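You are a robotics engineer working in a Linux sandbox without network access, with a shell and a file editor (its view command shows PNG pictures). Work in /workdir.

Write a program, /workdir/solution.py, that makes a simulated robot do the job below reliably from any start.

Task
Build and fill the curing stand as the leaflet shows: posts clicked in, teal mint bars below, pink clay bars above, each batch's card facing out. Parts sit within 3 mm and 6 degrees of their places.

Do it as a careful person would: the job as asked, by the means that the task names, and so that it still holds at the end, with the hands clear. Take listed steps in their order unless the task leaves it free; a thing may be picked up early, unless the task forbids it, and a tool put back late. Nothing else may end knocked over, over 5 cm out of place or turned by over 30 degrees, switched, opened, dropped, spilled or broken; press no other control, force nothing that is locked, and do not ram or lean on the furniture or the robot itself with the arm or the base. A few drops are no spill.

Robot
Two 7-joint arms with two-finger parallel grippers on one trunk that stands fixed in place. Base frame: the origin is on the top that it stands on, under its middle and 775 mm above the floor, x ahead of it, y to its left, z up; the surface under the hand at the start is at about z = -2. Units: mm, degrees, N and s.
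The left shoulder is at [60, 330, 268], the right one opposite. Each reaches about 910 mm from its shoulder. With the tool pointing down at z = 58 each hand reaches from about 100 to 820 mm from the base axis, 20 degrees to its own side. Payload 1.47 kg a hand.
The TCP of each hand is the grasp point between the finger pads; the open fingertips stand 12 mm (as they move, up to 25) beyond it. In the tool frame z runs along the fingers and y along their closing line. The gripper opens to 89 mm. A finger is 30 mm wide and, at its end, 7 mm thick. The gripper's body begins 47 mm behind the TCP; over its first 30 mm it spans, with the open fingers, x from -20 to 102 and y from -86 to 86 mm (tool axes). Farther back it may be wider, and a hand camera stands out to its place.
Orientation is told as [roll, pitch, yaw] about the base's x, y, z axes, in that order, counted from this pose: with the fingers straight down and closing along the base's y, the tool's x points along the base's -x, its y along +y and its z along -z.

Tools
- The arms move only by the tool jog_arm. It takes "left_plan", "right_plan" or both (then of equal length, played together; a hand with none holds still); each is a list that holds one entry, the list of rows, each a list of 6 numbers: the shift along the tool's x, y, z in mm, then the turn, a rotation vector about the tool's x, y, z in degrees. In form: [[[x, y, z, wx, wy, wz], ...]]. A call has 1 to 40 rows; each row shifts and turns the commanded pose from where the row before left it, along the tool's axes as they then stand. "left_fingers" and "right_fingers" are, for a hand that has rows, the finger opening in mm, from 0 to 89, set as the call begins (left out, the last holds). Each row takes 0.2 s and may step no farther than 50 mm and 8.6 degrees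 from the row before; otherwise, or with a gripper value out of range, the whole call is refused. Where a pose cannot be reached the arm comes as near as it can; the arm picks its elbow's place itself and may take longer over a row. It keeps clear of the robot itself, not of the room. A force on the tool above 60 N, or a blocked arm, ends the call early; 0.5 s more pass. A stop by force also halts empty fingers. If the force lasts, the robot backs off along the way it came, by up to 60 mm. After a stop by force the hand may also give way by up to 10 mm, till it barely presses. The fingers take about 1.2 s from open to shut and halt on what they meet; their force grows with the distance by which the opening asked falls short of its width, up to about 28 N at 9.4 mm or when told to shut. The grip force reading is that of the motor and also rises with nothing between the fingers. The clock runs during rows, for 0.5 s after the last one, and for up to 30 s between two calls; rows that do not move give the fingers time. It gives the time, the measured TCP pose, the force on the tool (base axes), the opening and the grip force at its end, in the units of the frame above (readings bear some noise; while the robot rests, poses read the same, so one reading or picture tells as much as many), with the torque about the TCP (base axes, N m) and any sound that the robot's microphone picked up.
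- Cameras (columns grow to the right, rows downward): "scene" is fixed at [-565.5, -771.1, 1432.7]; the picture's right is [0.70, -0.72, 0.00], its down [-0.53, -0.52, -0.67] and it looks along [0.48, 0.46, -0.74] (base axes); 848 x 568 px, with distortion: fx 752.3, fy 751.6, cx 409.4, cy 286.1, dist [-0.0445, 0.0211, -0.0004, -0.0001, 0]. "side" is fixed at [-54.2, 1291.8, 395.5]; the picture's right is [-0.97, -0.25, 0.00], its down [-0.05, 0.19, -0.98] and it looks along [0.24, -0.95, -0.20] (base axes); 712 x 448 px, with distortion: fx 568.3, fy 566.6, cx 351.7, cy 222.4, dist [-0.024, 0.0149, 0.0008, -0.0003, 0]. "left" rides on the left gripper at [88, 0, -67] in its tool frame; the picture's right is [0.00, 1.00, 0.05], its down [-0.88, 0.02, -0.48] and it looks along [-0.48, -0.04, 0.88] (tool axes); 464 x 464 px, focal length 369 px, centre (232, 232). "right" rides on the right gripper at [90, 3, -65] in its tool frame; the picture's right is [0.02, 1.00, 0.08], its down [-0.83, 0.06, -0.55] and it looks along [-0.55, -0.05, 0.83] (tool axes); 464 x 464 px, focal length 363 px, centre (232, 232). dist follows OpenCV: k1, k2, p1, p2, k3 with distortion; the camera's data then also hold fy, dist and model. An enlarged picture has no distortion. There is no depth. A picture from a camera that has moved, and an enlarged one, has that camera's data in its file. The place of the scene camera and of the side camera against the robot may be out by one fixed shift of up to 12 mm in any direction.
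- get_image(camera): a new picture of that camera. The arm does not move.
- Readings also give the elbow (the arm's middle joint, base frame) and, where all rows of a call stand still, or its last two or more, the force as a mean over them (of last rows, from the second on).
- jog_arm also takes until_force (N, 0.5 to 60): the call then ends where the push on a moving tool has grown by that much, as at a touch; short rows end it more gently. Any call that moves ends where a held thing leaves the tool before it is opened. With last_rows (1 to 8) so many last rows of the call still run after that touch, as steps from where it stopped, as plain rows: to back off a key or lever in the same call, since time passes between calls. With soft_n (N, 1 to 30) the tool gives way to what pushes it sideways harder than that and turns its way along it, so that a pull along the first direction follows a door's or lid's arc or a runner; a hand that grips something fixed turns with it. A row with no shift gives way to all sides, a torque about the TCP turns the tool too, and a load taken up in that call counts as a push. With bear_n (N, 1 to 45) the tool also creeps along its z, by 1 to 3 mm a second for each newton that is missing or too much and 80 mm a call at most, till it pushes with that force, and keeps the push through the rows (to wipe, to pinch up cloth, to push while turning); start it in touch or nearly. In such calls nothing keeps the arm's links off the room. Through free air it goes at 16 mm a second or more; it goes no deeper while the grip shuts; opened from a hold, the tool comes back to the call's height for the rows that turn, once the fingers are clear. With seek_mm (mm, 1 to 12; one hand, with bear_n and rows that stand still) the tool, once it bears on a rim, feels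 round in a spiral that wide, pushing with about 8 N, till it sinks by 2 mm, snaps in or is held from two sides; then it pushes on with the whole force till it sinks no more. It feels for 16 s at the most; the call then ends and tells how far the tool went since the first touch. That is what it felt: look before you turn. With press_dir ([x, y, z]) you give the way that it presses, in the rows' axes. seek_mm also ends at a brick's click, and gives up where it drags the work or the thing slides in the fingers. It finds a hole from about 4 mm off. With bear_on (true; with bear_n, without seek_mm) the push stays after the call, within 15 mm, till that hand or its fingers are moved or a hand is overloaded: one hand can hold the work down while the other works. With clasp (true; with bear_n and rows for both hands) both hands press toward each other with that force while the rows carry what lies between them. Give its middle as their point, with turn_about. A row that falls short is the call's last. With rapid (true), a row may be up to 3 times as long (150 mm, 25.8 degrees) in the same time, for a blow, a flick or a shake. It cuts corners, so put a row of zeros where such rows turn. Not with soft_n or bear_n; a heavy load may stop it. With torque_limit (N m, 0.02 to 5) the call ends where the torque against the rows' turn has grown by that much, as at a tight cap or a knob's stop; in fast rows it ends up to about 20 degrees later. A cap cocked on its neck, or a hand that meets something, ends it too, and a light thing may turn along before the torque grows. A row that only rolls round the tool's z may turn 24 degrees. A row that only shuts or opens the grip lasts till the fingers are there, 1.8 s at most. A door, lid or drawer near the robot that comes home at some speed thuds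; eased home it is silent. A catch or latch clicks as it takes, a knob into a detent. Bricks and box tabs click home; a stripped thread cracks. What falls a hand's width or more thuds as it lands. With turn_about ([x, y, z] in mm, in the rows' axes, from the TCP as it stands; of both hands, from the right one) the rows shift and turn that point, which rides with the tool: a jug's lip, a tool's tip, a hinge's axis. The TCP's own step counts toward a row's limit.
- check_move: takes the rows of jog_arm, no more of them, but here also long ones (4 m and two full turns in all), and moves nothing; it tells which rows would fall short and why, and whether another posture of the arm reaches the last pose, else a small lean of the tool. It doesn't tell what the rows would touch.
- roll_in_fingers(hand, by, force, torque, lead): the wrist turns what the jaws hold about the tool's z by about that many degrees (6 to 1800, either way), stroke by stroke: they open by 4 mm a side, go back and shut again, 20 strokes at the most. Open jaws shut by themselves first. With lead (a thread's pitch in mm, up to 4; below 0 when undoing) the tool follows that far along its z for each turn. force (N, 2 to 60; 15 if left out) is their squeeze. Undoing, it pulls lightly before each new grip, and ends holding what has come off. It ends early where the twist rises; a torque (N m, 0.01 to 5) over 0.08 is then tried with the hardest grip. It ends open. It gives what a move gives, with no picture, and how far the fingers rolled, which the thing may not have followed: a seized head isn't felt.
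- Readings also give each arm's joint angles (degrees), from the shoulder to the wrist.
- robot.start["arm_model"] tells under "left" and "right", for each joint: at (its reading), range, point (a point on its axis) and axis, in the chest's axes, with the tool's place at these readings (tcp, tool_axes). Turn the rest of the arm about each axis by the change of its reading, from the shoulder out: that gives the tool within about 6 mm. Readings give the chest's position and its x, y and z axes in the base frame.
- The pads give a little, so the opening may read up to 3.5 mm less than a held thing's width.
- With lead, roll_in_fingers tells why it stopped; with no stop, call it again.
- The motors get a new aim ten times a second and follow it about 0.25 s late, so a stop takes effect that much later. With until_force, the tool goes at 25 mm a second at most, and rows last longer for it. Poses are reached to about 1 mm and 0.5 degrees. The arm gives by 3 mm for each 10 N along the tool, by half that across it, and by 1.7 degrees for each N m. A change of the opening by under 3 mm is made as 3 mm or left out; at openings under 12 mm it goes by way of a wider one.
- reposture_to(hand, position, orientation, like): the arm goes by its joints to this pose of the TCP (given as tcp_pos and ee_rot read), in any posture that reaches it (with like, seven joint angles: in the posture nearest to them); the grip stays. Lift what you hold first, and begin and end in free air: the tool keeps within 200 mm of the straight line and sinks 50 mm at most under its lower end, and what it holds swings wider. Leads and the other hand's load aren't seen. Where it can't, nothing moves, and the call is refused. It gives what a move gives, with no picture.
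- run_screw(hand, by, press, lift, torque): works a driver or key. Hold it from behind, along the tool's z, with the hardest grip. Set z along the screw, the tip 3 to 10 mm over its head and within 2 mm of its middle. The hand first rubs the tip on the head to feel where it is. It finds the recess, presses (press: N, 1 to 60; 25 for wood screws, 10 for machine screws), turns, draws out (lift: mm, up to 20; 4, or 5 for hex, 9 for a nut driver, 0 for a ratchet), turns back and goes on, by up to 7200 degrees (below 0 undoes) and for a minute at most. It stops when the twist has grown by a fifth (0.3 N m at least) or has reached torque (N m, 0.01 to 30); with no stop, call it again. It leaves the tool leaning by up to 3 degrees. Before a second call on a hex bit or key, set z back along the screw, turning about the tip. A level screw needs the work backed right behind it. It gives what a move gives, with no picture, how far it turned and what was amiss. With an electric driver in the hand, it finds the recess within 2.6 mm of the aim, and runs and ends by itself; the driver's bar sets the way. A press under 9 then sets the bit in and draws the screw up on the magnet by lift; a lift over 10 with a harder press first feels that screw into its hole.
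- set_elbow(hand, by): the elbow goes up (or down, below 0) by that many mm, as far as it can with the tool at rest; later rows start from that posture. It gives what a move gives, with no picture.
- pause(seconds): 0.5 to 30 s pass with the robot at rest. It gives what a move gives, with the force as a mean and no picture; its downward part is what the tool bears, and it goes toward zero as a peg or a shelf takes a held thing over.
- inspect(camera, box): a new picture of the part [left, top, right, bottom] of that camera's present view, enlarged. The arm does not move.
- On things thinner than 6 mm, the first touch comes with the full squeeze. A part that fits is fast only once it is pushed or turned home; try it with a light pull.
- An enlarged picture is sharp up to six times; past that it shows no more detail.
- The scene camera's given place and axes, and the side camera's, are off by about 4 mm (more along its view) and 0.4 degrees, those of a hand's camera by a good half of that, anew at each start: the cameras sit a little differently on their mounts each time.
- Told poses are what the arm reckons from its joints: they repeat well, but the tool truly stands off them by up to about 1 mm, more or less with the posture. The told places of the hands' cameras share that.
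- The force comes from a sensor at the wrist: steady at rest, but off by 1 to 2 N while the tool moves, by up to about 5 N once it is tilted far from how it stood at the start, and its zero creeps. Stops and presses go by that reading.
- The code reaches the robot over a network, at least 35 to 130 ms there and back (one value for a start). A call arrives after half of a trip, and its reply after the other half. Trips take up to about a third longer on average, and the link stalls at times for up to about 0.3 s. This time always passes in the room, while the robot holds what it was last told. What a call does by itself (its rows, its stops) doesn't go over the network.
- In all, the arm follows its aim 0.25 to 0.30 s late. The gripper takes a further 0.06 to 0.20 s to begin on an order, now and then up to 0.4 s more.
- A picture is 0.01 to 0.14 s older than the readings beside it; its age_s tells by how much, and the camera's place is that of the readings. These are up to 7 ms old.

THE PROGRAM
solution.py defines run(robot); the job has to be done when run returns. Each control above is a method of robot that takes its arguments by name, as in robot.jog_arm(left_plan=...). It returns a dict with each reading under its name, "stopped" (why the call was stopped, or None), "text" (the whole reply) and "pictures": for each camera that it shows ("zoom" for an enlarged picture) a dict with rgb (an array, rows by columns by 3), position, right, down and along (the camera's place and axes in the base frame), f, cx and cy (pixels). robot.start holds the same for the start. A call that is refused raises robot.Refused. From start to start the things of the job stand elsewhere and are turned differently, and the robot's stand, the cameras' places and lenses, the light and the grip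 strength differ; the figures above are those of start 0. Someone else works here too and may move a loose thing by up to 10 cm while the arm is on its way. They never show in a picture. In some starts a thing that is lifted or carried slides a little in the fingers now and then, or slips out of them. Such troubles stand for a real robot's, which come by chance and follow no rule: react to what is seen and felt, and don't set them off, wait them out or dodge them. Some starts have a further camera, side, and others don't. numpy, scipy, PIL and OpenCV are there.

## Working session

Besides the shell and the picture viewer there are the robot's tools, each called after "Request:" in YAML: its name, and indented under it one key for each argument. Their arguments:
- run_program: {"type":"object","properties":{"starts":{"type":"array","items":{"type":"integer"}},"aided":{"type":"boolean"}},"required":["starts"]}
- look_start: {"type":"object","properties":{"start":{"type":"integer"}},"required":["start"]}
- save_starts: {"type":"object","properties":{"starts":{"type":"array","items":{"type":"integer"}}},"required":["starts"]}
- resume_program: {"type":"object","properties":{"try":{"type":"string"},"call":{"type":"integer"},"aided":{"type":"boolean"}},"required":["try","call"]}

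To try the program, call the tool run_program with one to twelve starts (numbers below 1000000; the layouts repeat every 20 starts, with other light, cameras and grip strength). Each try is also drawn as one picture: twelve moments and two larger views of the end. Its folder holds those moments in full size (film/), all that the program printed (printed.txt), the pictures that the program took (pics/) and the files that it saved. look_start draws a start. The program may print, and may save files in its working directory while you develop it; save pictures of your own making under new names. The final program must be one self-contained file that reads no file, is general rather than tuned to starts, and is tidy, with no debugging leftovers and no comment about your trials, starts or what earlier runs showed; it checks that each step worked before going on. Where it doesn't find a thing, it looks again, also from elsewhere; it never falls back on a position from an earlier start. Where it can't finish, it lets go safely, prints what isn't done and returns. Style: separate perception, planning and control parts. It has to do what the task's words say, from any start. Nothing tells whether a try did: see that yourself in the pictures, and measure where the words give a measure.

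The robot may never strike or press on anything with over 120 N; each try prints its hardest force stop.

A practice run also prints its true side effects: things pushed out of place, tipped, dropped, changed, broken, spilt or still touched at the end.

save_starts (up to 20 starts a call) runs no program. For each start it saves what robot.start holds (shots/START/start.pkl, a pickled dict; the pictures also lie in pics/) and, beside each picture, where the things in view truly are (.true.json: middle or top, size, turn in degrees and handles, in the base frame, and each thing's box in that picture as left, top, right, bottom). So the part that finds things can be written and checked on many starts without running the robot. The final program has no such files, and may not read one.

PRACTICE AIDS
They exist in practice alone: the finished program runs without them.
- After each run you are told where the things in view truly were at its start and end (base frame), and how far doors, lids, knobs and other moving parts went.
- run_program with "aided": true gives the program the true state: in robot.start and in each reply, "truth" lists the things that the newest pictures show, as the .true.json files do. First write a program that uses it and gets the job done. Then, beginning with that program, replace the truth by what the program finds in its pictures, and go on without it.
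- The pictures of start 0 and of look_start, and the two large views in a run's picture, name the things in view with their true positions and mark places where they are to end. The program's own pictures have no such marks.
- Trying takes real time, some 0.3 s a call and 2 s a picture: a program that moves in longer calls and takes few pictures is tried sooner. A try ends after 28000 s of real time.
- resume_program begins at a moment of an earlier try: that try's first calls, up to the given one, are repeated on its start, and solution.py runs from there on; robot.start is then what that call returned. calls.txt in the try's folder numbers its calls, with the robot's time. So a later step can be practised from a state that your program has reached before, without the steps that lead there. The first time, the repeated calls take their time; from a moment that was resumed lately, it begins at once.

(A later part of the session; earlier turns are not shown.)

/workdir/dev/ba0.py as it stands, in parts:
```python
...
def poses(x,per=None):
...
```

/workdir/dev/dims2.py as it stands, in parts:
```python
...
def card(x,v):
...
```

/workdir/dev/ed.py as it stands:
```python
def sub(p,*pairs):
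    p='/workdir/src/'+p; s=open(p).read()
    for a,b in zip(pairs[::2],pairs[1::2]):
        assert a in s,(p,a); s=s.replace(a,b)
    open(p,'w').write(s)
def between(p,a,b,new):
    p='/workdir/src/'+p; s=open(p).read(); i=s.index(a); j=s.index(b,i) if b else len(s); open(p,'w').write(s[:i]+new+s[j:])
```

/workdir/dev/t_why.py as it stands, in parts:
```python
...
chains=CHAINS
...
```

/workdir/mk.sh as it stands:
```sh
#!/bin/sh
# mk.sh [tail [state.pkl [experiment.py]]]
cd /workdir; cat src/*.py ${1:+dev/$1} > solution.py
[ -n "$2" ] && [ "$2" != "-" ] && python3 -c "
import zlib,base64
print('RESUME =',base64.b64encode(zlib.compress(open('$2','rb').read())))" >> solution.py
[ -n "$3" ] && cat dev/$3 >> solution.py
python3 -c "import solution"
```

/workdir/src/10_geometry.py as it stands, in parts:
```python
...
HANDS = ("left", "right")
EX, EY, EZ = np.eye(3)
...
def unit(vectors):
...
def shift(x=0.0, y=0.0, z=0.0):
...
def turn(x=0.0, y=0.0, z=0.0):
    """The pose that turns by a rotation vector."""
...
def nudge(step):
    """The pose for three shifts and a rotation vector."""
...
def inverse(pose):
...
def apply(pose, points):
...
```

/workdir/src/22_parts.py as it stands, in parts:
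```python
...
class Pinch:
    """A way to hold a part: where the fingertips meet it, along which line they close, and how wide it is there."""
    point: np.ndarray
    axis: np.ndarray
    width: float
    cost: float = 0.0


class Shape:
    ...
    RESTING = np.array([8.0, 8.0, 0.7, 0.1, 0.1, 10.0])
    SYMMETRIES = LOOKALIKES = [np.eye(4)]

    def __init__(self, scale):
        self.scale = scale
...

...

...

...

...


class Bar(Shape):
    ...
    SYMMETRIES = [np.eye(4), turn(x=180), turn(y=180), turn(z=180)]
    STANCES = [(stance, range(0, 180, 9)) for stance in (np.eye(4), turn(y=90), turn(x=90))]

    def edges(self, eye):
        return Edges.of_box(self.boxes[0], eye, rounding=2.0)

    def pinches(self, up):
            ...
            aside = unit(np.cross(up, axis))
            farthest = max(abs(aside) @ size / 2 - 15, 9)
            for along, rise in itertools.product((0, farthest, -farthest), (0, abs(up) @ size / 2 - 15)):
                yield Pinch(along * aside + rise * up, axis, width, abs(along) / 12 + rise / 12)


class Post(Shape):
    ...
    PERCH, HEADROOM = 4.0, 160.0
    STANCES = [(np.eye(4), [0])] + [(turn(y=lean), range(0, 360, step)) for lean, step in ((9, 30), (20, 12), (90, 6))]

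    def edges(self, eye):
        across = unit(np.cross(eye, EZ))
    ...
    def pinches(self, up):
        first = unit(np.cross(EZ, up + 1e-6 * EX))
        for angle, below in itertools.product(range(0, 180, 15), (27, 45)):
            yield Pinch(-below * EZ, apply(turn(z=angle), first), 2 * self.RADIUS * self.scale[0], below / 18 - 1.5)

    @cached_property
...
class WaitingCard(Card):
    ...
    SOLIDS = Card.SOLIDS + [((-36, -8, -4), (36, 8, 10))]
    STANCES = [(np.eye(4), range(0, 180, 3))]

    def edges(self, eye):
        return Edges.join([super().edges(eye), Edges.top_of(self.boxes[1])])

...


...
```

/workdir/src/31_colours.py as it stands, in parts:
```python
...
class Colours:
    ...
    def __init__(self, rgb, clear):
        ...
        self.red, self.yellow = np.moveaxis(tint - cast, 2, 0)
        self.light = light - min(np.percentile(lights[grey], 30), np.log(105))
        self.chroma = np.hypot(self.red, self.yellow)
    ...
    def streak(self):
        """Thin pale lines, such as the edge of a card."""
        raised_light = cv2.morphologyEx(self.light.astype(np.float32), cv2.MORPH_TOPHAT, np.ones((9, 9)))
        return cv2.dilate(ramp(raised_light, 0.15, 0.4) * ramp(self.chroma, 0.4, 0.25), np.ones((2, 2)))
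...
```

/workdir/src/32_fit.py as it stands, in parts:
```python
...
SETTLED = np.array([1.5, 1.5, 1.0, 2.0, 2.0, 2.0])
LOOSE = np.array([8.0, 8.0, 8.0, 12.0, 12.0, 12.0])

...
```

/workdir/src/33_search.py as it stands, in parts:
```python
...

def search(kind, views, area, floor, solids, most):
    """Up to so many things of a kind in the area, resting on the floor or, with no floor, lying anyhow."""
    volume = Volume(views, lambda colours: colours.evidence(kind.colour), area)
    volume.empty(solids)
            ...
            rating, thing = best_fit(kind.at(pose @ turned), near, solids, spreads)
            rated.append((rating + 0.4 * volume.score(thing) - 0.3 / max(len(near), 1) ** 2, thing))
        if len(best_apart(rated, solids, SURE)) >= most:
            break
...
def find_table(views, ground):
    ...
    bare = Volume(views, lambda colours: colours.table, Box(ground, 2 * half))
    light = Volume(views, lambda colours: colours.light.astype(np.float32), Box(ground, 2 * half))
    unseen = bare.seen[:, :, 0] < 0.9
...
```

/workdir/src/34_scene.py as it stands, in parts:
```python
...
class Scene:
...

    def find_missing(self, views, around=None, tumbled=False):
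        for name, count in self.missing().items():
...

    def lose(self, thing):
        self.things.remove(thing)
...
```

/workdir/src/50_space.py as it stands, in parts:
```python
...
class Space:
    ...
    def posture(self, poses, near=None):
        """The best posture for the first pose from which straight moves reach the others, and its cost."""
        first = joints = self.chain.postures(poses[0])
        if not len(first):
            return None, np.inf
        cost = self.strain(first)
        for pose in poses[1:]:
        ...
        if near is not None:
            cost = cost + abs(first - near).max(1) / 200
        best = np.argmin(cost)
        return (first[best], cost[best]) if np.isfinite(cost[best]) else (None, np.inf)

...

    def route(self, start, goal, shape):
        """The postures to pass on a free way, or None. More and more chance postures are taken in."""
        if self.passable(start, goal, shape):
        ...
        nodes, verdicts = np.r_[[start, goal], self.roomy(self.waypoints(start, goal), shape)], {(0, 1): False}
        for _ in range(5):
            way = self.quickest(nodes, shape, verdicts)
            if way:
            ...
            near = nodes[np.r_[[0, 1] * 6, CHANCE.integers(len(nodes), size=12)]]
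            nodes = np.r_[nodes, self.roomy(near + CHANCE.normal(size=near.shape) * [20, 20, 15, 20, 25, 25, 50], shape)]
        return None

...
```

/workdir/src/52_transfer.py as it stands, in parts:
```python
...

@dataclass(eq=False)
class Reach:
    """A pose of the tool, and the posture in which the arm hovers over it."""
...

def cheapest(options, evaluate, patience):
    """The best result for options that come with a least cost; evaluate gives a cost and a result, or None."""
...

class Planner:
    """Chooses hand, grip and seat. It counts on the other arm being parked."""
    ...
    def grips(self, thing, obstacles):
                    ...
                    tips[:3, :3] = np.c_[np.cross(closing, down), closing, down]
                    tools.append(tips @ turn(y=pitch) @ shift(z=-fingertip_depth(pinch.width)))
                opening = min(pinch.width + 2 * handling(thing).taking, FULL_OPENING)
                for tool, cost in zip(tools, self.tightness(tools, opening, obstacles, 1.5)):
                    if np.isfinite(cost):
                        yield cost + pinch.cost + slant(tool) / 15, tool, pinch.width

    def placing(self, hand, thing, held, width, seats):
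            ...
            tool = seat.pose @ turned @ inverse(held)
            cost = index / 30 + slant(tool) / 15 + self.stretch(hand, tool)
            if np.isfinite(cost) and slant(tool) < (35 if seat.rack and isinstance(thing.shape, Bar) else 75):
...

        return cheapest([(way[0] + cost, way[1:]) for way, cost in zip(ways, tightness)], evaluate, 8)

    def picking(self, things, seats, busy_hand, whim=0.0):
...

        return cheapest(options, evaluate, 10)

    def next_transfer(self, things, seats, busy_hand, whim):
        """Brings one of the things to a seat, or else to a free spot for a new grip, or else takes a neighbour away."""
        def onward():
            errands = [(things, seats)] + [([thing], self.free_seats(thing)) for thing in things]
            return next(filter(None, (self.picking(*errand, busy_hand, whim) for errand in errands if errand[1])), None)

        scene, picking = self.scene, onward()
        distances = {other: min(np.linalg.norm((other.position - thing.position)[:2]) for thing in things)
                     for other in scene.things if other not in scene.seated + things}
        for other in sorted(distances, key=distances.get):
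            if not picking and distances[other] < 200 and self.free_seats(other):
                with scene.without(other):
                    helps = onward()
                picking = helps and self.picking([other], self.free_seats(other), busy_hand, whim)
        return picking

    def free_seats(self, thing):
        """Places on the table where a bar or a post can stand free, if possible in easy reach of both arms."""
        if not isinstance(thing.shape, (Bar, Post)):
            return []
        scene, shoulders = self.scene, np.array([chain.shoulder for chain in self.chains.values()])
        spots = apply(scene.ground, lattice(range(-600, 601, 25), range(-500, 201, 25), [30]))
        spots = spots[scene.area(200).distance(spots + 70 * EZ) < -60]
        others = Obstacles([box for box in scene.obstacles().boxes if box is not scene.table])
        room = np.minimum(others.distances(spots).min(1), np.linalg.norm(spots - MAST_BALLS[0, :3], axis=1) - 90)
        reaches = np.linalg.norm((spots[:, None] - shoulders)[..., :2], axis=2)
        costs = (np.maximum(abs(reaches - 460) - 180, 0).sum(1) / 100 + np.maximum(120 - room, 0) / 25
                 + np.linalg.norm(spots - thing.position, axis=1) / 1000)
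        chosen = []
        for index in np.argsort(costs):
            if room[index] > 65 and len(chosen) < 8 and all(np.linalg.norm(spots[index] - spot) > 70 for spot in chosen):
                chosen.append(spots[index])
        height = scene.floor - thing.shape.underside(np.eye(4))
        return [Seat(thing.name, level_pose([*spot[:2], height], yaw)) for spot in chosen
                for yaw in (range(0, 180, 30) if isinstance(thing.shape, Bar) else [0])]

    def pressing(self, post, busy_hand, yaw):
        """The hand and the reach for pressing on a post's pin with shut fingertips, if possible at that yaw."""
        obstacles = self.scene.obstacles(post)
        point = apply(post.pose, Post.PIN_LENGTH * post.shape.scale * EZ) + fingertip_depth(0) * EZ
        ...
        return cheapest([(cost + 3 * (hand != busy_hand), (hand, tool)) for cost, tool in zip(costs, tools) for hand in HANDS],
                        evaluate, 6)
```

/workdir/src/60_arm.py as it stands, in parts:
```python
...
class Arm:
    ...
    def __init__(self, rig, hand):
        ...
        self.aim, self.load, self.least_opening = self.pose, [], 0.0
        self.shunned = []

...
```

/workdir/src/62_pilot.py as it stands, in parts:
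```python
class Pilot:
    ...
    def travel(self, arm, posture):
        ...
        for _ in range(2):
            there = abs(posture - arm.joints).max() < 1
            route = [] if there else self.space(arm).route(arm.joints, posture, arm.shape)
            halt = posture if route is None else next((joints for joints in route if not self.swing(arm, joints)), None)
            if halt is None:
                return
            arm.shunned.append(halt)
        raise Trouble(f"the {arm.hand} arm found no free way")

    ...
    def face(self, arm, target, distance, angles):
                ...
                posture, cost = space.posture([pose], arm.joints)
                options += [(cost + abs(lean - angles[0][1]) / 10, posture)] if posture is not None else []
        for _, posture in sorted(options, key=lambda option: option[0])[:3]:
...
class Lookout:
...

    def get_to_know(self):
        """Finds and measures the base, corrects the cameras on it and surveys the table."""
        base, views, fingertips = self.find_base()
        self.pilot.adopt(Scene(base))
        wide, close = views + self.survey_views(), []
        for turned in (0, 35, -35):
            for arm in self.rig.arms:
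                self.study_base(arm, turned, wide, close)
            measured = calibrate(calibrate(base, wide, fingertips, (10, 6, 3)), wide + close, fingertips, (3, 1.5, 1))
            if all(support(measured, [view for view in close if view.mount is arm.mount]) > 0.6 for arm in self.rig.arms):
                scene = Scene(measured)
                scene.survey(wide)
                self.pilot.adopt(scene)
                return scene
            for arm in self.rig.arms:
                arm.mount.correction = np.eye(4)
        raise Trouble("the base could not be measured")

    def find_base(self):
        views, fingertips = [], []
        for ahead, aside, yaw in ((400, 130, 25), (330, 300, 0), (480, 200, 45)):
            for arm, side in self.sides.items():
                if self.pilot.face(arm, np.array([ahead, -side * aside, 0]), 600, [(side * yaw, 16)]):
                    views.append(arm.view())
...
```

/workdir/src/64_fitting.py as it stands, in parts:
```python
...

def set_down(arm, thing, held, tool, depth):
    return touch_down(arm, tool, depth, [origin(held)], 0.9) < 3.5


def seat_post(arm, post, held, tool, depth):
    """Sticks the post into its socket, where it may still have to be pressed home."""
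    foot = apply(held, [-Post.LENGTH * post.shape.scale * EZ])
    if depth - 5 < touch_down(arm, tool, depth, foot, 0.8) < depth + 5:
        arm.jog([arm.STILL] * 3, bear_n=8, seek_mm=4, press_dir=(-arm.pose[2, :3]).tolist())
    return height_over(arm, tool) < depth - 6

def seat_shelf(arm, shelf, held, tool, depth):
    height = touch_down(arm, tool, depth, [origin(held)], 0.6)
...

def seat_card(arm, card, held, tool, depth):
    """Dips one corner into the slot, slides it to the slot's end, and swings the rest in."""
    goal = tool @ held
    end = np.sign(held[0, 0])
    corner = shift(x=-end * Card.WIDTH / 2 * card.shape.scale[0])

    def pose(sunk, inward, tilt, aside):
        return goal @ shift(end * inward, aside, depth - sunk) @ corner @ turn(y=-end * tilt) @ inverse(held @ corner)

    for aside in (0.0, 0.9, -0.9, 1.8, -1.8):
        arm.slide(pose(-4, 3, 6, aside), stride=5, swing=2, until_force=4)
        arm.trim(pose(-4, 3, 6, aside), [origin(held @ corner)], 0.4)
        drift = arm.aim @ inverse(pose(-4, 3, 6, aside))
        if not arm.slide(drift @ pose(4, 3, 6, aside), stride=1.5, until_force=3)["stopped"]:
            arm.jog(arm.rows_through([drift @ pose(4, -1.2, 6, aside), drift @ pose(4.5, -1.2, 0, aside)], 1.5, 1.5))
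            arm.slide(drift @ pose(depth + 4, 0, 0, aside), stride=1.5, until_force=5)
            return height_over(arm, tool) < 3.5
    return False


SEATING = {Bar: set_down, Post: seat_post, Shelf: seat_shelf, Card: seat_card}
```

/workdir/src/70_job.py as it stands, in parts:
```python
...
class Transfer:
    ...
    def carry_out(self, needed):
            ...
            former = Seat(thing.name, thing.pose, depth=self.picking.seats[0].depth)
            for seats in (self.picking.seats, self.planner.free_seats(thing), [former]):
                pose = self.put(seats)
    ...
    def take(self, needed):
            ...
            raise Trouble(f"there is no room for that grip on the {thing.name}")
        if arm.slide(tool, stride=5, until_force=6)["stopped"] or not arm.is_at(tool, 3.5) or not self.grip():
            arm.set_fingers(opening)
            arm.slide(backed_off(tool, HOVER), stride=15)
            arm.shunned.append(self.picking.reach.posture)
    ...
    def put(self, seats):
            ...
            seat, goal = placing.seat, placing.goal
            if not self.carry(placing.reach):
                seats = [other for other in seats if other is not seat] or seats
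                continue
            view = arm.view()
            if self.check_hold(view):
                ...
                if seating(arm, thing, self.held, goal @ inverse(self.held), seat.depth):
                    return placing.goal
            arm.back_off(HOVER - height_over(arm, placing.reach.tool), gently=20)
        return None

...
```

```bash
cd /workdir && cp -r src src_bak1 && cat > /tmp/e.py <<'E'
exec(open('dev/ed.py').read())
# ---- grips and resting stances
sub('22_parts.py',
'''    """A way to hold a part: where the fingertips meet it, along which line they close, and how wide it is there."""
    point: np.ndarray
    axis: np.ndarray
    width: float
    cost: float = 0.0
''','''    """A way to hold a part: where the fingertips meet it and along which line they close.

    The part is so wide there, and it reaches so far below that point.
    """
    point: np.ndarray
    axis: np.ndarray
    width: float
    cost: float
    below: float = np.inf
''',
'''    SYMMETRIES = LOOKALIKES = [np.eye(4)]
''','''    SYMMETRIES = LOOKALIKES = [np.eye(4)]
    FREE_STANCES = []
''',
'''    STANCES = [(stance, range(0, 180, 9)) for stance in (np.eye(4), turn(y=90), turn(x=90))]
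''','''    STANCES = [(stance, range(0, 180, 9)) for stance in (np.eye(4), turn(y=90), turn(x=90))]
    FREE_STANCES = [(stance, range(0, 180, 30)) for stance in (np.eye(4), turn(x=90), turn(y=90))]
''',
'''            farthest = max(abs(aside) @ size / 2 - 15, 9)
            for along, rise in itertools.product((0, farthest, -farthest), (0, abs(up) @ size / 2 - 15)):
                yield Pinch(along * aside + rise * up, axis, width, abs(along) / 12 + rise / 12)
''','''            farthest, half_height = max(abs(aside) @ size / 2 - 15, 9), abs(up) @ size / 2
            for along, rise in itertools.product((0, farthest, -farthest), (0, half_height - 15)):
                yield Pinch(along * aside + rise * up, axis, width, abs(along) / 12 + rise / 12, half_height + rise)
''',
'''for lean, step in ((9, 30), (20, 12), (90, 6))]
''','''for lean, step in ((9, 30), (20, 12), (90, 6))]
    FREE_STANCES = [(np.eye(4), [0]), (turn(y=90), range(0, 360, 90))]
''',
'''        first = unit(np.cross(EZ, up + 1e-6 * EX))
        for angle, below in itertools.product(range(0, 180, 15), (27, 45)):
            yield Pinch(-below * EZ, apply(turn(z=angle), first), 2 * self.RADIUS * self.scale[0], below / 18 - 1.5)
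''','''        first, across, radius = unit(np.cross(EZ, up + 1e-6 * EX)), up * [1, 1, 0], self.RADIUS * self.scale[0]
        lean = max(np.linalg.norm(across), 0.1)
        for angle, down in itertools.product(range(0, 180, 15), (27, 45, 63)):
            yield Pinch(-down * EZ - (radius - 2.5) * across, apply(turn(z=angle), first), 2 * radius,
                        down / 18 - 1.5, radius / lean - radius + 2.5)
''',
'''    STANCES = [(np.eye(4), range(0, 180, 3))]

    def edges(self, eye):
        holes''','''    STANCES = [(np.eye(4), range(0, 180, 3))]

    def edges(self, eye):
        holes''')
sub('52_transfer.py',
'''                    tools.append(tips @ turn(y=pitch) @ shift(z=-fingertip_depth(pinch.width)))
''','''                    lift = max(0, PAD_WIDTH / 2 * np.sin(np.radians(abs(pitch))) + 2.5 - pinch.below)
                    tools.append(tips @ nudge([0, 0, -lift, 0, pitch, 0]) @ shift(z=-fingertip_depth(pinch.width)))
''',
'''self.tightness(tools, opening, obstacles, 1.5)):''','''self.tightness(tools, opening, obstacles, 1.0)):''')
between('52_transfer.py','    def next_transfer','    def pressing','''    def next_transfer(self, things, seats, busy_hand, whim):
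        """Brings one of the things to a seat, or else to a free spot for a new grip, or else takes a neighbour away."""
        def aside(thing):
            return first(self.picking([thing], free, busy_hand, whim) for free in self.free_seats(thing))

        def onward():
            return self.picking(things, seats, busy_hand, whim) or first(map(aside, things))

        scene, picking = self.scene, onward()
        distances = {other: min(np.linalg.norm((other.position - thing.position)[:2]) for thing in things)
                     for other in scene.things if other not in scene.seated + things and other.shape.FREE_STANCES}
        for other in sorted(distances, key=distances.get):
            if not picking and distances[other] < 200:
                with scene.without(other):
                    helps = onward()
                picking = helps and aside(other)
        return picking

    def free_seats(self, thing):
        """Places on the table where a thing can rest free, if possible in easy reach; one list for each stance."""
        scene, shoulders = self.scene, np.array([chain.shoulder for chain in self.chains.values()])
        spots = apply(scene.ground, lattice(range(-600, 601, 25), range(-500, 201, 25), [10]))
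        spots = spots[scene.area(200).distance(spots + 90 * EZ) < -60]
        others = Obstacles([box for box in scene.obstacles().boxes if box is not scene.table])
        reaches = np.linalg.norm((spots[:, None] - shoulders)[..., :2], axis=2)
        room = np.min([others.distances(spots).min(1), reaches.min(1) - 110,
                       np.linalg.norm(spots - MAST_BALLS[0, :3], axis=1) - 90], axis=0)
        costs = (np.maximum(abs(reaches - 460) - 180, 0).sum(1) / 100 + np.maximum(120 - room, 0) / 25
                 + np.linalg.norm(spots - thing.position, axis=1) / 1000)
        chosen = []
        for index in np.argsort(costs):
            if room[index] > 70 and len(chosen) < 8 and all(np.linalg.norm(spots[index] - spot) > 70 for spot in chosen):
                chosen.append(spots[index])
        for stance, yaws in thing.shape.FREE_STANCES:
            middle = origin(thing.at(stance).boxes[0].pose)
            resting = shift(-middle[0], -middle[1], scene.floor - thing.shape.underside(stance)) @ stance
            yield [Seat(thing.name, level_pose([*spot[:2], 0], yaw) @ resting) for spot in chosen for yaw in yaws]

''')
sub('52_transfer.py','def cheapest(','''def first(results):
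    return next(filter(None, results), None)


def cheapest(''')
sub('50_space.py','first = joints = self.chain.postures(poses[0])\n        if not len(first):','starts = joints = self.chain.postures(poses[0])\n        if not len(starts):',
 'cost = self.strain(first)','cost = self.strain(starts)','abs(first - near)','abs(starts - near)','(first[best], cost[best])','(starts[best], cost[best])',
 '''    def route(self, start, goal, shape):
        """The postures to pass on a free way, or None. More and more chance postures are taken in."""''',
 '''    def route(self, start, goal, shape, visited=()):
        """The postures to pass on a free way, or None. Visited postures and more and more chance ones are taken in."""''',
 '''        for _ in range(5):
            way = self.quickest(nodes, shape, verdicts)''','''        for known in (visited, (), (), (), ()):
            way = self.quickest(nodes, shape, verdicts)''',
 '''            nodes = np.r_[nodes, self.roomy(near + CHANCE.normal(size=near.shape) * [20, 20, 15, 20, 25, 25, 50], shape)]
''','''            near = near + CHANCE.normal(size=near.shape) * [20, 20, 15, 20, 25, 25, 50]
            nodes = np.r_[nodes, np.reshape(known, (-1, 7)), self.roomy(near, shape)]
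''')
sub('60_arm.py','self.shunned = []','self.shunned, self.visited = [], []')
sub('62_pilot.py','''            there = abs(posture - arm.joints).max() < 1
            route = [] if there else self.space(arm).route(arm.joints, posture, arm.shape)
''','''            there = abs(posture - arm.joints).max() < 1
            route = [] if there else self.space(arm).route(arm.joints, posture, arm.shape, arm.visited[-8:])
''','''            if halt is None:
                return
''','''            if halt is None:
                arm.visited += route
                return
''',
'''options += [(cost + abs(lean - angles[0][1]) / 10, posture)] if posture is not None else []''',
'''options += [(cost + abs(lean - angles[0][1]) / 10, posture)] if cost < 6 else []''')
between('62_pilot.py','    def get_to_know','    def find_base','''    def get_to_know(self):
        base, views = self.measure_base()
        scene = Scene(base)
        scene.survey(views)
        self.pilot.adopt(scene)
        return scene

    def measure_base(self):
        """Finds and measures the base and corrects the cameras on it. Gives the base and views of the whole table."""
        base, views, fingertips = self.find_base()
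        self.pilot.adopt(Scene(base))
        wide, close = views + self.survey_views(), []
        for turned in (0, 35, -35):
            for arm in self.rig.arms:
                self.study_base(arm, turned, wide, close)
            measured = calibrate(calibrate(base, wide, fingertips, (10, 6, 3)), wide + close, fingertips, (3, 1.5, 1))
            if all(support(measured, [view for view in close if view.mount is arm.mount]) > 0.6 for arm in self.rig.arms):
                return measured, wide
            for arm in self.rig.arms:
                arm.mount.correction = np.eye(4)
        raise Trouble("the base could not be measured")

''')
# ---- scene
sub('32_fit.py','LOOSE = np','ASKEW = np.array([8.0, 8.0, 1.5, 3.0, 3.0, 10.0])\nLOOSE = np')
sub('31_colours.py','light - min(np.percentile(lights[grey], 30), np.log(105))','light - float(min(np.percentile(lights[grey], 30), np.log(105)))','self.light.astype(np.float32)','self.light')
sub('33_search.py','colours.light.astype(np.float32)','colours.light',
'''def search(kind, views, area, floor, solids, most):
    """Up to so many things of a kind in the area, resting on the floor or, with no floor, lying anyhow."""
''','''def search(kind, views, area, floor, scene, most):
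    """Up to so many things of a kind in the area, standing on the floor or, with no floor, lying anyhow."""
    solids = scene.screens()
''',
'''            rated.append((rating + 0.4 * volume.score(thing) - 0.3 / max(len(near), 1) ** 2, thing))
''','''            if scene.bears(thing):
                rated.append((rating + 0.4 * volume.score(thing) - 0.3 / max(len(near), 1) ** 2, thing))
''')
between('34_scene.py','    def find_missing','    def lose','''    def bears(self, thing):
        """Whether a thing rests on the table or on another thing, rather than in it or in the air."""
        height = thing.shape.underside(thing.pose) - self.floor
        return height > -5 and (height < 20 or overlap(thing.boxes, self.screens(thing)) > -4)

    def find_missing(self, views, around=None, tumbled=False):
        for name, count in self.missing().items():
            shape, colour, _ = PARTS[name]
            kind = Thing(name, shape(self.scale), colour)
            if shape is Card:
                self.find_cards(views, around)
            elif tumbled:
                self.add(search(kind, views, self.area(260, around), None, self, count))
            else:
                floor = self.floor + shape.PERCH * self.scale[2]
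                self.add(search(kind, views, self.area(shape.HEADROOM, around), floor, self, count))

    def find_cards(self, views, around):
        kind = Thing("card", WaitingCard(self.scale), "streak")
        count = sum(PARTS[name][0] is Card for name in self.missing())
        for found in search(kind, views, self.area(70, around), self.floor, self, count) if count else []:
            batch, pose = read_card(found, views, self.screens())
            if f"{batch} card" in self.missing():
                self.add([Thing(f"{batch} card", found.shape, found.colour, pose)])

    def add(self, things):
        """Notes things that were found, and drops the clutter that they had been taken for."""
        self.things += things
        for thing in things:
            middle = origin(thing.boxes[0].pose)
            self.clutter = [box for box in self.clutter
                            if box.size[2] < 30 or np.linalg.norm((origin(box.pose) - middle)[:2]) > 30]

    def is_roofed(self, thing):
        """Whether a thing is part of the stand and has the upper shelf over it."""
        return thing in self.seated and any(shelf in self.seated and thing.position[2] < shelf.position[2] + 2
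                                            for shelf in self.named("upper shelf") if shelf is not thing)

    def confirm(self, thing, views, needed=0.5):
        """Updates the place of a thing that the views should show, or forgets it if it is not there."""
        screens = self.screens(thing)
        views = [view for view in views if in_sight(thing, view, screens) > 0.3]
        if len(views) < 1 + (thing in self.seated) or self.is_roofed(thing):
            return
        rating, fitted = best_fit(thing, views, screens, (thing.shape.RESTING, LOOSE if len(views) > 1 else ASKEW))
        if thing in self.seated:
            staying = support(fit(thing, views, SETTLED, None, (3.0, 1.5), screens), views, screens)
            if staying > 0.45 or (rating < max(staying + 0.4, 0.7) and presence(thing, views) > -0.2):
                return
            self.seated.remove(thing)
        if rating < needed:
            self.lose(thing)
        elif rating > 0.45:
            thing.pose = fitted.pose

''')
# ---- seating
between('64_fitting.py','def set_down','def seat_post','''def set_down(arm, thing, held, tool, depth):
    """Lowers a part into its place. Where it catches on the way in, the hand gives way sideways."""
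    height = touch_down(arm, tool, depth, [origin(held)], 0.7)
    if 2 < height < depth - 1.5:
        arm.slide(raised(arm.aim, -height - 3), stride=1.5, until_force=10, soft_n=3)
    return height_over(arm, tool) < 3.5


''')
between('64_fitting.py','def seat_shelf',None,'''def seat_card(arm, card, held, tool, depth):
    """Comes from the front, dips one corner into the slot, slides it to the slot's end, and swings the rest in."""
    goal = tool @ held
    end = min((1, -1), key=lambda side: slant(goal @ turn(y=-6 * side) @ inverse(held)))
    corner = shift(x=-end * Card.WIDTH / 2 * card.shape.scale[0])

    def pose(sunk, inward, tilt, aside):
        return goal @ shift(end * inward, aside, depth - sunk) @ corner @ turn(y=-end * tilt) @ inverse(held @ corner)

    arm.jog(arm.rows_through([pose(-30, 3, 6, -4), pose(-4, 3, 6, -4)], 5, 2), until_force=4)
    for aside in (0.0, 0.9, -0.9, 1.8, -1.8):
        over = pose(-4, 3, 6, aside)
        arm.slide(over, stride=3, swing=2, until_force=8)
        if not arm.is_at(over, 3.0):
            break
        arm.trim(over, [origin(held @ corner)], 0.4)
        drift = shift(*(origin(arm.aim) - origin(over))[:2])
        if not arm.slide(drift @ pose(4, 3, 6, aside), stride=1.5, until_force=3)["stopped"]:
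            arm.jog(arm.rows_through([drift @ pose(4, -1.2, 6, aside), drift @ pose(4.5, -1.2, 0, aside)], 1.5, 1.5))
            arm.slide(drift @ pose(depth + 4, 0, 0, aside), stride=1.5, until_force=5)
            return height_over(arm, tool) < 3.5
    return False


SEATING = {Bar: set_down, Post: seat_post, Shelf: set_down, Card: seat_card}


''')
sub('70_job.py','self.planner.free_seats(thing), [former])','*self.planner.free_seats(thing), [former])',
'''        if arm.slide(tool, stride=5, until_force=6)["stopped"] or not arm.is_at(tool, 3.5) or not self.grip():
''','''        arm.slide(tool, stride=5, until_force=6)
        if not arm.is_at(tool, 3.5) or not self.grip():
''',
'''            if not self.carry(placing.reach):
                seats = [other for other in seats if other is not seat] or seats
                continue
''','''            elsewhere = [other for other in seats if np.linalg.norm(origin(other.pose) - origin(seat.pose)) > 1]
            if not self.carry(placing.reach):
                seats = elsewhere or seats
                continue
''',
'''                    return placing.goal
''','''                    return placing.goal
                seats = seats if seat.depth else elsewhere
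''')
E
python3 /tmp/e.py && ./mk.sh tail_log.py && cat > dev/t_next.py <<'E'
import sys
__name__='x'; exec(open('/workdir/dev/t_why.py').read())
for a in sys.argv[1:]:
    S=scene(a); P=Planner(S,chains,{h:[] for h in HANDS})
    name=next(n for n in STEPS if sum(t.name==n for t in S.seated)<PARTS[n][2])
    for i in range(5):
        seats=[x for x in seats_for(name,S) if not any(x.misfit(y)<3 for y in S.seated if y.name==name)]; loose=[x for x in S.named(name) if x not in S.seated]
        if not loose: break
        t=time.time(); p=P.next_transfer(loose,seats,'left',0)
        if not p: print(a,'none'); break
        q=P.placing(p.hand,p.thing,inverse(p.reach.tool)@p.thing.pose,p.width,p.seats)
        print(a,p.thing.name,p.thing.position,p.hand,'w%d %d>%d'%(p.width,slant(p.reach.tool),slant(q.reach.tool)),origin(q.goal),q.goal[2,:3].round(),'rack' if q.seat.rack else 'free','%.1f'%p.cost,'%.1fs'%(time.time()-t))
        p.thing.pose=q.goal
        if q.seat.rack: S.seated.append(p.thing)
E
python3 dev/t_next.py 016_start18/s038.pkl 016_start16/s056.pkl 016_start7/s061.pkl
```

```text
016_start18/s038.pkl mint bar [147. 264.  25.] left w25 30>29 [ 501. -131.   52.] [0. 0. 1.] rack 12.6 1.0s
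016_start16/s056.pkl mint bar [ 808. -232.    9.] right w56 10>9 [132.  76.   8.] [-1.  0.  0.] free 5.8 1.0s
016_start16/s056.pkl mint bar [132.  76.   8.] left w72 19>70 [-240.   26.   24.] [0. 0. 1.] free 10.7 2.9s
016_start16/s056.pkl mint bar [-240.   26.   24.] right w72 19>19 [ 564. -149.   51.] [0. 0. 1.] rack 6.9 0.5s
016_start7/s061.pkl post [ 495. -129.   19.] right w15 10>3 [ 353. -112.    4.] [ 0. -1.  0.] free 4.4 2.0s
016_start7/s061.pkl post [ 353. -112.    4.] right w15 30>59 [ 534. -109.  110.] [0. 0. 1.] rack 12.8 0.4s
```

```bash
cd /workdir && cat > /tmp/e.py <<'E'
exec(open('dev/ed.py').read())
between('52_transfer.py','def cheapest(','class Planner','''def cheapest(options, evaluate):
    """The best result for options that come with a least cost; evaluate gives a cost and a result, or None.

    The costlier the best result so far, the more further options are tried.
    """
    best, result, further = np.inf, None, 0
    for least, option in sorted(options, key=lambda entry: entry[0]):
        if least >= best or further > 6 + 4 * best:
            break
        outcome = evaluate(least, *option)
        further += result is not None
        if outcome and outcome[0] < best:
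            best, result = outcome
    return result


''')
sub('52_transfer.py',', evaluate, 8)',', evaluate)',', evaluate, 10)',', evaluate)','evaluate, 6)','evaluate)',
'''@dataclass(eq=False)
class Reach''','''def slant_cost(tool):
    return slant(tool) / 15 + max(0, slant(tool) - 50) / 4


@dataclass(eq=False)
class Reach''','slant(tool) / 15, tool','slant_cost(tool), tool','index / 30 + slant(tool) / 15','index / 30 + slant_cost(tool)')
E
python3 /tmp/e.py && ./mk.sh tail_log.py && python3 dev/t_next.py 016_start16/s056.pkl 016_start7/s061.pkl; nproc; free -m
```

```text
016_start16/s056.pkl mint bar [ 808. -232.    9.] right w56 10>9 [132.  76.   8.] [-1.  0.  0.] free 5.8 1.2s
016_start16/s056.pkl mint bar [132.  76.   8.] left w72 19>70 [-240.   26.   24.] [0. 0. 1.] free 15.5 4.8s
016_start16/s056.pkl mint bar [-240.   26.   24.] right w72 19>19 [ 564. -149.   51.] [0. 0. 1.] rack 6.9 0.6s
016_start7/s061.pkl post [ 495. -129.   19.] right w15 10>3 [ 353. -112.    4.] [ 0. -1.  0.] free 4.4 2.7s
016_start7/s061.pkl post [ 353. -112.    4.] right w15 30>59 [ 534. -109.  110.] [0. 0. 1.] rack 14.5 0.7s
2
               total        used        free      shared  buff/cache   available
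Mem:            3983         372        3500          13         337        3611
Swap:              0           0           0
```

Request:
run_program:
  starts: [2,3,4,6,10,11,12]
  aided: true

```text
start 2: the program ran to its end; ended at 0 s after 2 calls; force stops 0; side effects: none; picture: runs/017_start2/film.png
truly, at the start (base frame, mm): upper shelf middle [247.0, 91.0, 4.0], turned -45.0 degrees; mint soap bar middle [638.0, -334.0, 23.0], turned 40.0 degrees; mint soap bar middle [588.0, 508.0, 23.0], turned 180.0 degrees; mint soap bar middle [308.0, 404.0, 23.0], turned -118.0 degrees; mint soap bar middle [203.0, 297.0, 23.0], turned 178.0 degrees; mint soap bar middle [496.0, -269.0, 23.0], turned -163.0 degrees; mint soap bar middle [326.0, 339.0, 23.0], turned -127.0 degrees; mint card middle [481.0, 434.0, 20.0], turned -86.0 degrees; clay soap bar middle [288.0, -133.0, 23.0], turned 135.0 degrees; clay soap bar middle [400.0, -277.0, 23.0], turned -51.0 degrees; clay soap bar middle [209.0, -332.0, 23.0], turned 99.0 degrees; clay soap bar middle [388.0, 523.0, 23.0], turned 114.0 degrees; clay soap bar middle [478.0, -389.0, 23.0], turned 51.0 degrees; clay soap bar middle [441.0, 285.0, 23.0], turned 71.0 degrees; clay card middle [530.0, -355.0, 20.0], turned -86.0 degrees; shelf post middle [544.0, 305.0, 62.0], turned -98.0 degrees
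truly, at the end (base frame, mm): upper shelf middle [247.0, 91.0, 4.0], turned -45.0 degrees; mint soap bar middle [638.0, -334.0, 23.0], turned 40.0 degrees; mint soap bar middle [588.0, 508.0, 23.0], turned 180.0 degrees; mint soap bar middle [308.0, 404.0, 23.0], turned -118.0 degrees; mint soap bar middle [203.0, 297.0, 23.0], turned 178.0 degrees; mint soap bar middle [496.0, -269.0, 23.0], turned -163.0 degrees; mint soap bar middle [326.0, 339.0, 23.0], turned -127.0 degrees; mint card middle [481.0, 434.0, 20.0], turned -86.0 degrees; clay soap bar middle [288.0, -133.0, 23.0], turned 135.0 degrees; clay soap bar middle [400.0, -277.0, 23.0], turned -51.0 degrees; clay soap bar middle [209.0, -332.0, 23.0], turned 99.0 degrees; clay soap bar middle [388.0, 523.0, 23.0], turned 114.0 degrees; clay soap bar middle [478.0, -389.0, 23.0], turned 51.0 degrees; clay soap bar middle [441.0, 285.0, 23.0], turned 71.0 degrees; clay card middle [530.0, -355.0, 20.0], turned -86.0 degrees; shelf post middle [544.0, 305.0, 62.0], turned -98.0 degrees

start 3: the program ran to its end; ended at 0 s after 2 calls; force stops 0; side effects: none; picture: runs/017_start3/film.png
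truly, at the start (base frame, mm): upper shelf middle [181.0, -232.0, 1.0], turned -80.0 degrees; mint soap bar middle [202.0, -451.0, 18.0], turned 29.0 degrees; mint soap bar middle [313.0, -145.0, 18.0], turned -96.0 degrees; mint soap bar middle [387.0, -590.0, 18.0], turned -156.0 degrees; mint soap bar middle [339.0, -305.0, 18.0], turned 117.0 degrees; mint soap bar middle [491.0, 268.0, 18.0], turned -74.0 degrees; mint soap bar middle [451.0, 44.0, 18.0], turned -77.0 degrees; mint card middle [444.0, 220.0, 15.0], turned -85.0 degrees; clay soap bar middle [386.0, 135.0, 18.0], turned 27.0 degrees; clay soap bar middle [601.0, -656.0, 18.0], turned 108.0 degrees; clay soap bar middle [331.0, -636.0, 18.0], turned 2.0 degrees; clay soap bar middle [347.0, 1.0, 18.0], turned -49.0 degrees; clay soap bar middle [213.0, 89.0, 18.0], turned 87.0 degrees; clay soap bar middle [305.0, -476.0, 18.0], turned -10.0 degrees; clay card middle [519.0, -571.0, 15.0], turned -85.0 degrees; shelf post middle [503.0, 72.0, 54.0], turned -85.0 degrees
truly, at the end (base frame, mm): upper shelf middle [181.0, -232.0, 1.0], turned -80.0 degrees; mint soap bar middle [202.0, -451.0, 18.0], turned 29.0 degrees; mint soap bar middle [313.0, -145.0, 18.0], turned -96.0 degrees; mint soap bar middle [387.0, -590.0, 18.0], turned -156.0 degrees; mint soap bar middle [339.0, -305.0, 18.0], turned 117.0 degrees; mint soap bar middle [491.0, 268.0, 18.0], turned -74.0 degrees; mint soap bar middle [451.0, 44.0, 18.0], turned -77.0 degrees; mint card middle [444.0, 220.0, 15.0], turned -85.0 degrees; clay soap bar middle [386.0, 135.0, 18.0], turned 27.0 degrees; clay soap bar middle [601.0, -656.0, 18.0], turned 108.0 degrees; clay soap bar middle [331.0, -636.0, 18.0], turned 2.0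 degrees; clay soap bar middle [347.0, 1.0, 18.0], turned -49.0 degrees; clay soap bar middle [213.0, 89.0, 18.0], turned 87.0 degrees; clay soap bar middle [305.0, -476.0, 18.0], turned -10.0 degrees; clay card middle [519.0, -571.0, 15.0], turned -85.0 degrees; shelf post middle [503.0, 72.0, 54.0], turned -85.0 degrees

start 4: the program ran to its end; ended at 0 s after 2 calls; force stops 0; side effects: none; picture: runs/017_start4/film.png
truly, at the start (base frame, mm): upper shelf middle [220.0, 89.0, 9.0], turned -71.0 degrees; mint soap bar middle [302.0, 381.0, 25.0], turned -36.0 degrees; mint soap bar middle [323.0, 490.0, 25.0], turned 91.0 degrees; mint soap bar middle [379.0, 428.0, 25.0], turned 2.0 degrees; mint soap bar middle [441.0, -45.0, 25.0], turned 83.0 degrees; mint soap bar middle [399.0, -335.0, 25.0], turned -58.0 degrees; mint soap bar middle [105.0, -189.0, 25.0], turned -7.0 degrees; mint card middle [439.0, 529.0, 23.0], turned -94.0 degrees; clay soap bar middle [569.0, 582.0, 25.0], turned -87.0 degrees; clay soap bar middle [237.0, 379.0, 25.0], turned -174.0 degrees; clay soap bar middle [243.0, -146.0, 25.0], turned -151.0 degrees; clay soap bar middle [507.0, -163.0, 25.0], turned 167.0 degrees; clay soap bar middle [325.0, -119.0, 25.0], turned 75.0 degrees; clay soap bar middle [547.0, 431.0, 25.0], turned 5.0 degrees; clay card middle [380.0, -226.0, 23.0], turned -94.0 degrees; shelf post middle [469.0, 382.0, 61.0], turned -94.0 degrees
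truly, at the end (base frame, mm): upper shelf middle [220.0, 89.0, 9.0], turned -71.0 degrees; mint soap bar middle [302.0, 381.0, 25.0], turned -36.0 degrees; mint soap bar middle [323.0, 490.0, 25.0], turned 91.0 degrees; mint soap bar middle [379.0, 428.0, 25.0], turned 2.0 degrees; mint soap bar middle [441.0, -45.0, 25.0], turned 83.0 degrees; mint soap bar middle [399.0, -335.0, 25.0], turned -58.0 degrees; mint soap bar middle [105.0, -189.0, 25.0], turned -7.0 degrees; mint card middle [439.0, 529.0, 23.0], turned -94.0 degrees; clay soap bar middle [569.0, 582.0, 25.0], turned -87.0 degrees; clay soap bar middle [237.0, 379.0, 25.0], turned -174.0 degrees; clay soap bar middle [243.0, -146.0, 25.0], turned -151.0 degrees; clay soap bar middle [507.0, -163.0, 25.0], turned 167.0 degrees; clay soap bar middle [325.0, -119.0, 25.0], turned 75.0 degrees; clay soap bar middle [547.0, 431.0, 25.0], turned 5.0 degrees; clay card middle [380.0, -226.0, 23.0], turned -94.0 degrees; shelf post middle [469.0, 382.0, 61.0], turned -94.0 degrees

start 6: the program ran to its end; ended at 0 s after 2 calls; force stops 0; side effects: none; picture: runs/017_start6/film.png
truly, at the start (base frame, mm): upper shelf middle [196.0, 61.0, 2.0], turned 83.0 degrees; mint soap bar middle [349.0, -247.0, 19.0], turned -113.0 degrees; mint soap bar middle [205.0, 393.0, 19.0], turned -154.0 degrees; mint soap bar middle [333.0, 503.0, 19.0], turned 37.0 degrees; mint soap bar middle [212.0, 322.0, 19.0], turned -62.0 degrees; mint soap bar middle [369.0, 298.0, 19.0], turned -177.0 degrees; mint soap bar middle [88.0, 464.0, 19.0], turned -23.0 degrees; mint card middle [389.0, 454.0, 17.0], turned -90.0 degrees; clay soap bar middle [288.0, 270.0, 19.0], turned -66.0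 degrees; clay soap bar middle [503.0, -254.0, 19.0], turned 103.0 degrees; clay soap bar middle [290.0, -352.0, 19.0], turned 48.0 degrees; clay soap bar middle [153.0, -206.0, 19.0], turned -91.0 degrees; clay soap bar middle [460.0, -355.0, 19.0], turned 36.0 degrees; clay card middle [391.0, -324.0, 17.0], turned -90.0 degrees; shelf post middle [435.0, 306.0, 56.0], turned -90.0 degrees; shelf post middle [435.0, 369.0, 56.0], turned -90.0 degrees
truly, at the end (base frame, mm): upper shelf middle [196.0, 61.0, 2.0], turned 83.0 degrees; mint soap bar middle [349.0, -247.0, 19.0], turned -113.0 degrees; mint soap bar middle [205.0, 393.0, 19.0], turned -154.0 degrees; mint soap bar middle [333.0, 503.0, 19.0], turned 37.0 degrees; mint soap bar middle [212.0, 322.0, 19.0], turned -62.0 degrees; mint soap bar middle [369.0, 298.0, 19.0], turned -177.0 degrees; mint soap bar middle [88.0, 464.0, 19.0], turned -23.0 degrees; mint card middle [389.0, 454.0, 17.0], turned -90.0 degrees; clay soap bar middle [288.0, 270.0, 19.0], turned -66.0 degrees; clay soap bar middle [503.0, -254.0, 19.0], turned 103.0 degrees; clay soap bar middle [290.0, -352.0, 19.0], turned 48.0 degrees; clay soap bar middle [153.0, -206.0, 19.0], turned -91.0 degrees; clay soap bar middle [460.0, -355.0, 19.0], turned 36.0 degrees; clay card middle [391.0, -324.0, 17.0], turned -90.0 degrees; shelf post middle [435.0, 306.0, 56.0], turned -90.0 degrees; shelf post middle [435.0, 369.0, 56.0], turned -90.0 degrees

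start 10: the program ran to its end; ended at 0 s after 2 calls; force stops 0; side effects: none; picture: runs/017_start10/film.png
truly, at the start (base frame, mm): upper shelf middle [182.0, -74.0, 10.0], turned -71.0 degrees; mint soap bar middle [529.0, -258.0, 28.0], turned 23.0 degrees; mint soap bar middle [221.0, -307.0, 28.0], turned 84.0 degrees; mint soap bar middle [436.0, -366.0, 28.0], turned 161.0 degrees; mint soap bar middle [378.0, -203.0, 28.0], turned -1.0 degrees; mint soap bar middle [204.0, 317.0, 28.0], turned 76.0 degrees; mint soap bar middle [340.0, 58.0, 28.0], turned -151.0 degrees; mint card middle [467.0, 434.0, 25.0], turned -84.0 degrees; clay soap bar middle [708.0, 373.0, 28.0], turned 29.0 degrees; clay soap bar middle [381.0, -48.0, 28.0], turned 19.0 degrees; clay soap bar middle [552.0, -193.0, 28.0], turned 85.0 degrees; clay soap bar middle [319.0, 251.0, 28.0], turned 25.0 degrees; clay soap bar middle [402.0, 444.0, 28.0], turned -158.0 degrees; clay soap bar middle [42.0, 170.0, 28.0], turned 159.0 degrees; clay card middle [556.0, -420.0, 25.0], turned -84.0 degrees; shelf post middle [535.0, 275.0, 66.0], turned -84.0 degrees
truly, at the end (base frame, mm): upper shelf middle [182.0, -74.0, 10.0], turned -71.0 degrees; mint soap bar middle [529.0, -258.0, 28.0], turned 23.0 degrees; mint soap bar middle [221.0, -307.0, 28.0], turned 84.0 degrees; mint soap bar middle [436.0, -366.0, 28.0], turned 161.0 degrees; mint soap bar middle [378.0, -203.0, 28.0], turned -1.0 degrees; mint soap bar middle [204.0, 317.0, 28.0], turned 76.0 degrees; mint soap bar middle [340.0, 58.0, 28.0], turned -151.0 degrees; mint card middle [467.0, 434.0, 25.0], turned -84.0 degrees; clay soap bar middle [708.0, 373.0, 28.0], turned 29.0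 degrees; clay soap bar middle [381.0, -48.0, 28.0], turned 19.0 degrees; clay soap bar middle [552.0, -193.0, 28.0], turned 85.0 degrees; clay soap bar middle [319.0, 251.0, 28.0], turned 25.0 degrees; clay soap bar middle [402.0, 444.0, 28.0], turned -158.0 degrees; clay soap bar middle [42.0, 170.0, 28.0], turned 159.0 degrees; clay card middle [556.0, -420.0, 25.0], turned -84.0 degrees; shelf post middle [535.0, 275.0, 66.0], turned -84.0 degrees

start 11: the program ran to its end; ended at 0 s after 2 calls; force stops 0; side effects: none; picture: runs/017_start11/film.png
truly, at the start (base frame, mm): upper shelf middle [228.0, 114.0, 6.0], turned 57.0 degrees; mint soap bar middle [403.0, 718.0, 25.0], turned 165.0 degrees; mint soap bar middle [419.0, -79.0, 25.0], turned 46.0 degrees; mint soap bar middle [469.0, 394.0, 25.0], turned 107.0 degrees; mint soap bar middle [234.0, -169.0, 25.0], turned -81.0 degrees; mint soap bar middle [326.0, -93.0, 25.0], turned 93.0 degrees; mint soap bar middle [62.0, 511.0, 25.0], turned 12.0 degrees; mint card middle [445.0, 619.0, 22.0], turned -87.0 degrees; clay soap bar middle [631.0, -200.0, 25.0], turned 121.0 degrees; clay soap bar middle [628.0, 703.0, 25.0], turned 41.0 degrees; clay soap bar middle [702.0, 445.0, 25.0], turned -20.0 degrees; clay soap bar middle [322.0, 530.0, 25.0], turned 168.0 degrees; clay soap bar middle [275.0, -261.0, 25.0], turned -146.0 degrees; clay soap bar middle [651.0, -87.0, 25.0], turned 105.0 degrees; clay card middle [494.0, -241.0, 22.0], turned -87.0 degrees; shelf post middle [485.0, 482.0, 66.0], turned -97.0 degrees
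truly, at the end (base frame, mm): upper shelf middle [228.0, 114.0, 6.0], turned 57.0 degrees; mint soap bar middle [403.0, 718.0, 25.0], turned 165.0 degrees; mint soap bar middle [419.0, -79.0, 25.0], turned 46.0 degrees; mint soap bar middle [469.0, 394.0, 25.0], turned 107.0 degrees; mint soap bar middle [234.0, -169.0, 25.0], turned -81.0 degrees; mint soap bar middle [326.0, -93.0, 25.0], turned 93.0 degrees; mint soap bar middle [62.0, 511.0, 25.0], turned 12.0 degrees; mint card middle [445.0, 619.0, 22.0], turned -87.0 degrees; clay soap bar middle [631.0, -200.0, 25.0], turned 121.0 degrees; clay soap bar middle [628.0, 703.0, 25.0], turned 41.0 degrees; clay soap bar middle [702.0, 445.0, 25.0], turned -20.0 degrees; clay soap bar middle [322.0, 530.0, 25.0], turned 168.0 degrees; clay soap bar middle [275.0, -261.0, 25.0], turned -146.0 degrees; clay soap bar middle [651.0, -87.0, 25.0], turned 105.0 degrees; clay card middle [494.0, -241.0, 22.0], turned -87.0 degrees; shelf post middle [485.0, 482.0, 66.0], turned -97.0 degrees

start 12: the program ran to its end; ended at 0 s after 2 calls; force stops 0; side effects: none; picture: runs/017_start12/film.png
truly, at the start (base frame, mm): upper shelf middle [278.0, -58.0, 4.0], turned -95.0 degrees; mint soap bar middle [605.0, -393.0, 21.0], turned -13.0 degrees; mint soap bar middle [619.0, 281.0, 21.0], turned -110.0 degrees; mint soap bar middle [155.0, -56.0, 21.0], turned 77.0 degrees; mint soap bar middle [407.0, 414.0, 21.0], turned -179.0 degrees; mint soap bar middle [287.0, 285.0, 21.0], turned 73.0 degrees; mint soap bar middle [387.0, 293.0, 21.0], turned -94.0 degrees; mint card middle [489.0, 310.0, 18.0], turned -97.0 degrees; clay soap bar middle [649.0, -281.0, 21.0], turned -109.0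 degrees; clay soap bar middle [425.0, 181.0, 21.0], turned 121.0 degrees; clay soap bar middle [346.0, -142.0, 21.0], turned -7.0 degrees; clay soap bar middle [365.0, 203.0, 21.0], turned 166.0 degrees; clay soap bar middle [242.0, -397.0, 21.0], turned 46.0 degrees; clay soap bar middle [421.0, -532.0, 21.0], turned 43.0 degrees; clay card middle [401.0, -456.0, 18.0], turned -97.0 degrees; shelf post middle [514.0, 158.0, 57.0], turned -97.0 degrees
truly, at the end (base frame, mm): upper shelf middle [278.0, -58.0, 4.0], turned -95.0 degrees; mint soap bar middle [605.0, -393.0, 21.0], turned -13.0 degrees; mint soap bar middle [619.0, 281.0, 21.0], turned -110.0 degrees; mint soap bar middle [155.0, -56.0, 21.0], turned 77.0 degrees; mint soap bar middle [407.0, 414.0, 21.0], turned -179.0 degrees; mint soap bar middle [287.0, 285.0, 21.0], turned 73.0 degrees; mint soap bar middle [387.0, 293.0, 21.0], turned -94.0 degrees; mint card middle [489.0, 310.0, 18.0], turned -97.0 degrees; clay soap bar middle [649.0, -281.0, 21.0], turned -109.0 degrees; clay soap bar middle [425.0, 181.0, 21.0], turned 121.0 degrees; clay soap bar middle [346.0, -142.0, 21.0], turned -7.0 degrees; clay soap bar middle [365.0, 203.0, 21.0], turned 166.0 degrees; clay soap bar middle [242.0, -397.0, 21.0], turned 46.0 degrees; clay soap bar middle [421.0, -532.0, 21.0], turned 43.0 degrees; clay card middle [401.0, -456.0, 18.0], turned -97.0 degrees; shelf post middle [514.0, 158.0, 57.0], turned -97.0 degrees
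```

```bash
cd /workdir && grep -v "^ *$" runs/017_start2/printed.txt | tail -8 | cut -c1-200
```

```text
  File "solution.py", line 1904, in travel
    route = [] if there else self.space(arm).route(arm.joints, posture, arm.shape, arm.visited[-8:])
                             ~~~~~~~~~~~~~~~~~~~~~^^^^^^^^^^^^^^^^^^^^^^^^^^^^^^^^^^^^^^^^^^^^^^^^^^
  File "solution.py", line 2403, in h
    if after: after(self, r, *a, **k)
              ~~~~~^^^^^^^^^^^^^^^^^^
TypeError: run.<locals>.rt() takes 5 positional arguments but 6 were given
END t 0 real 1 cpu 0
```

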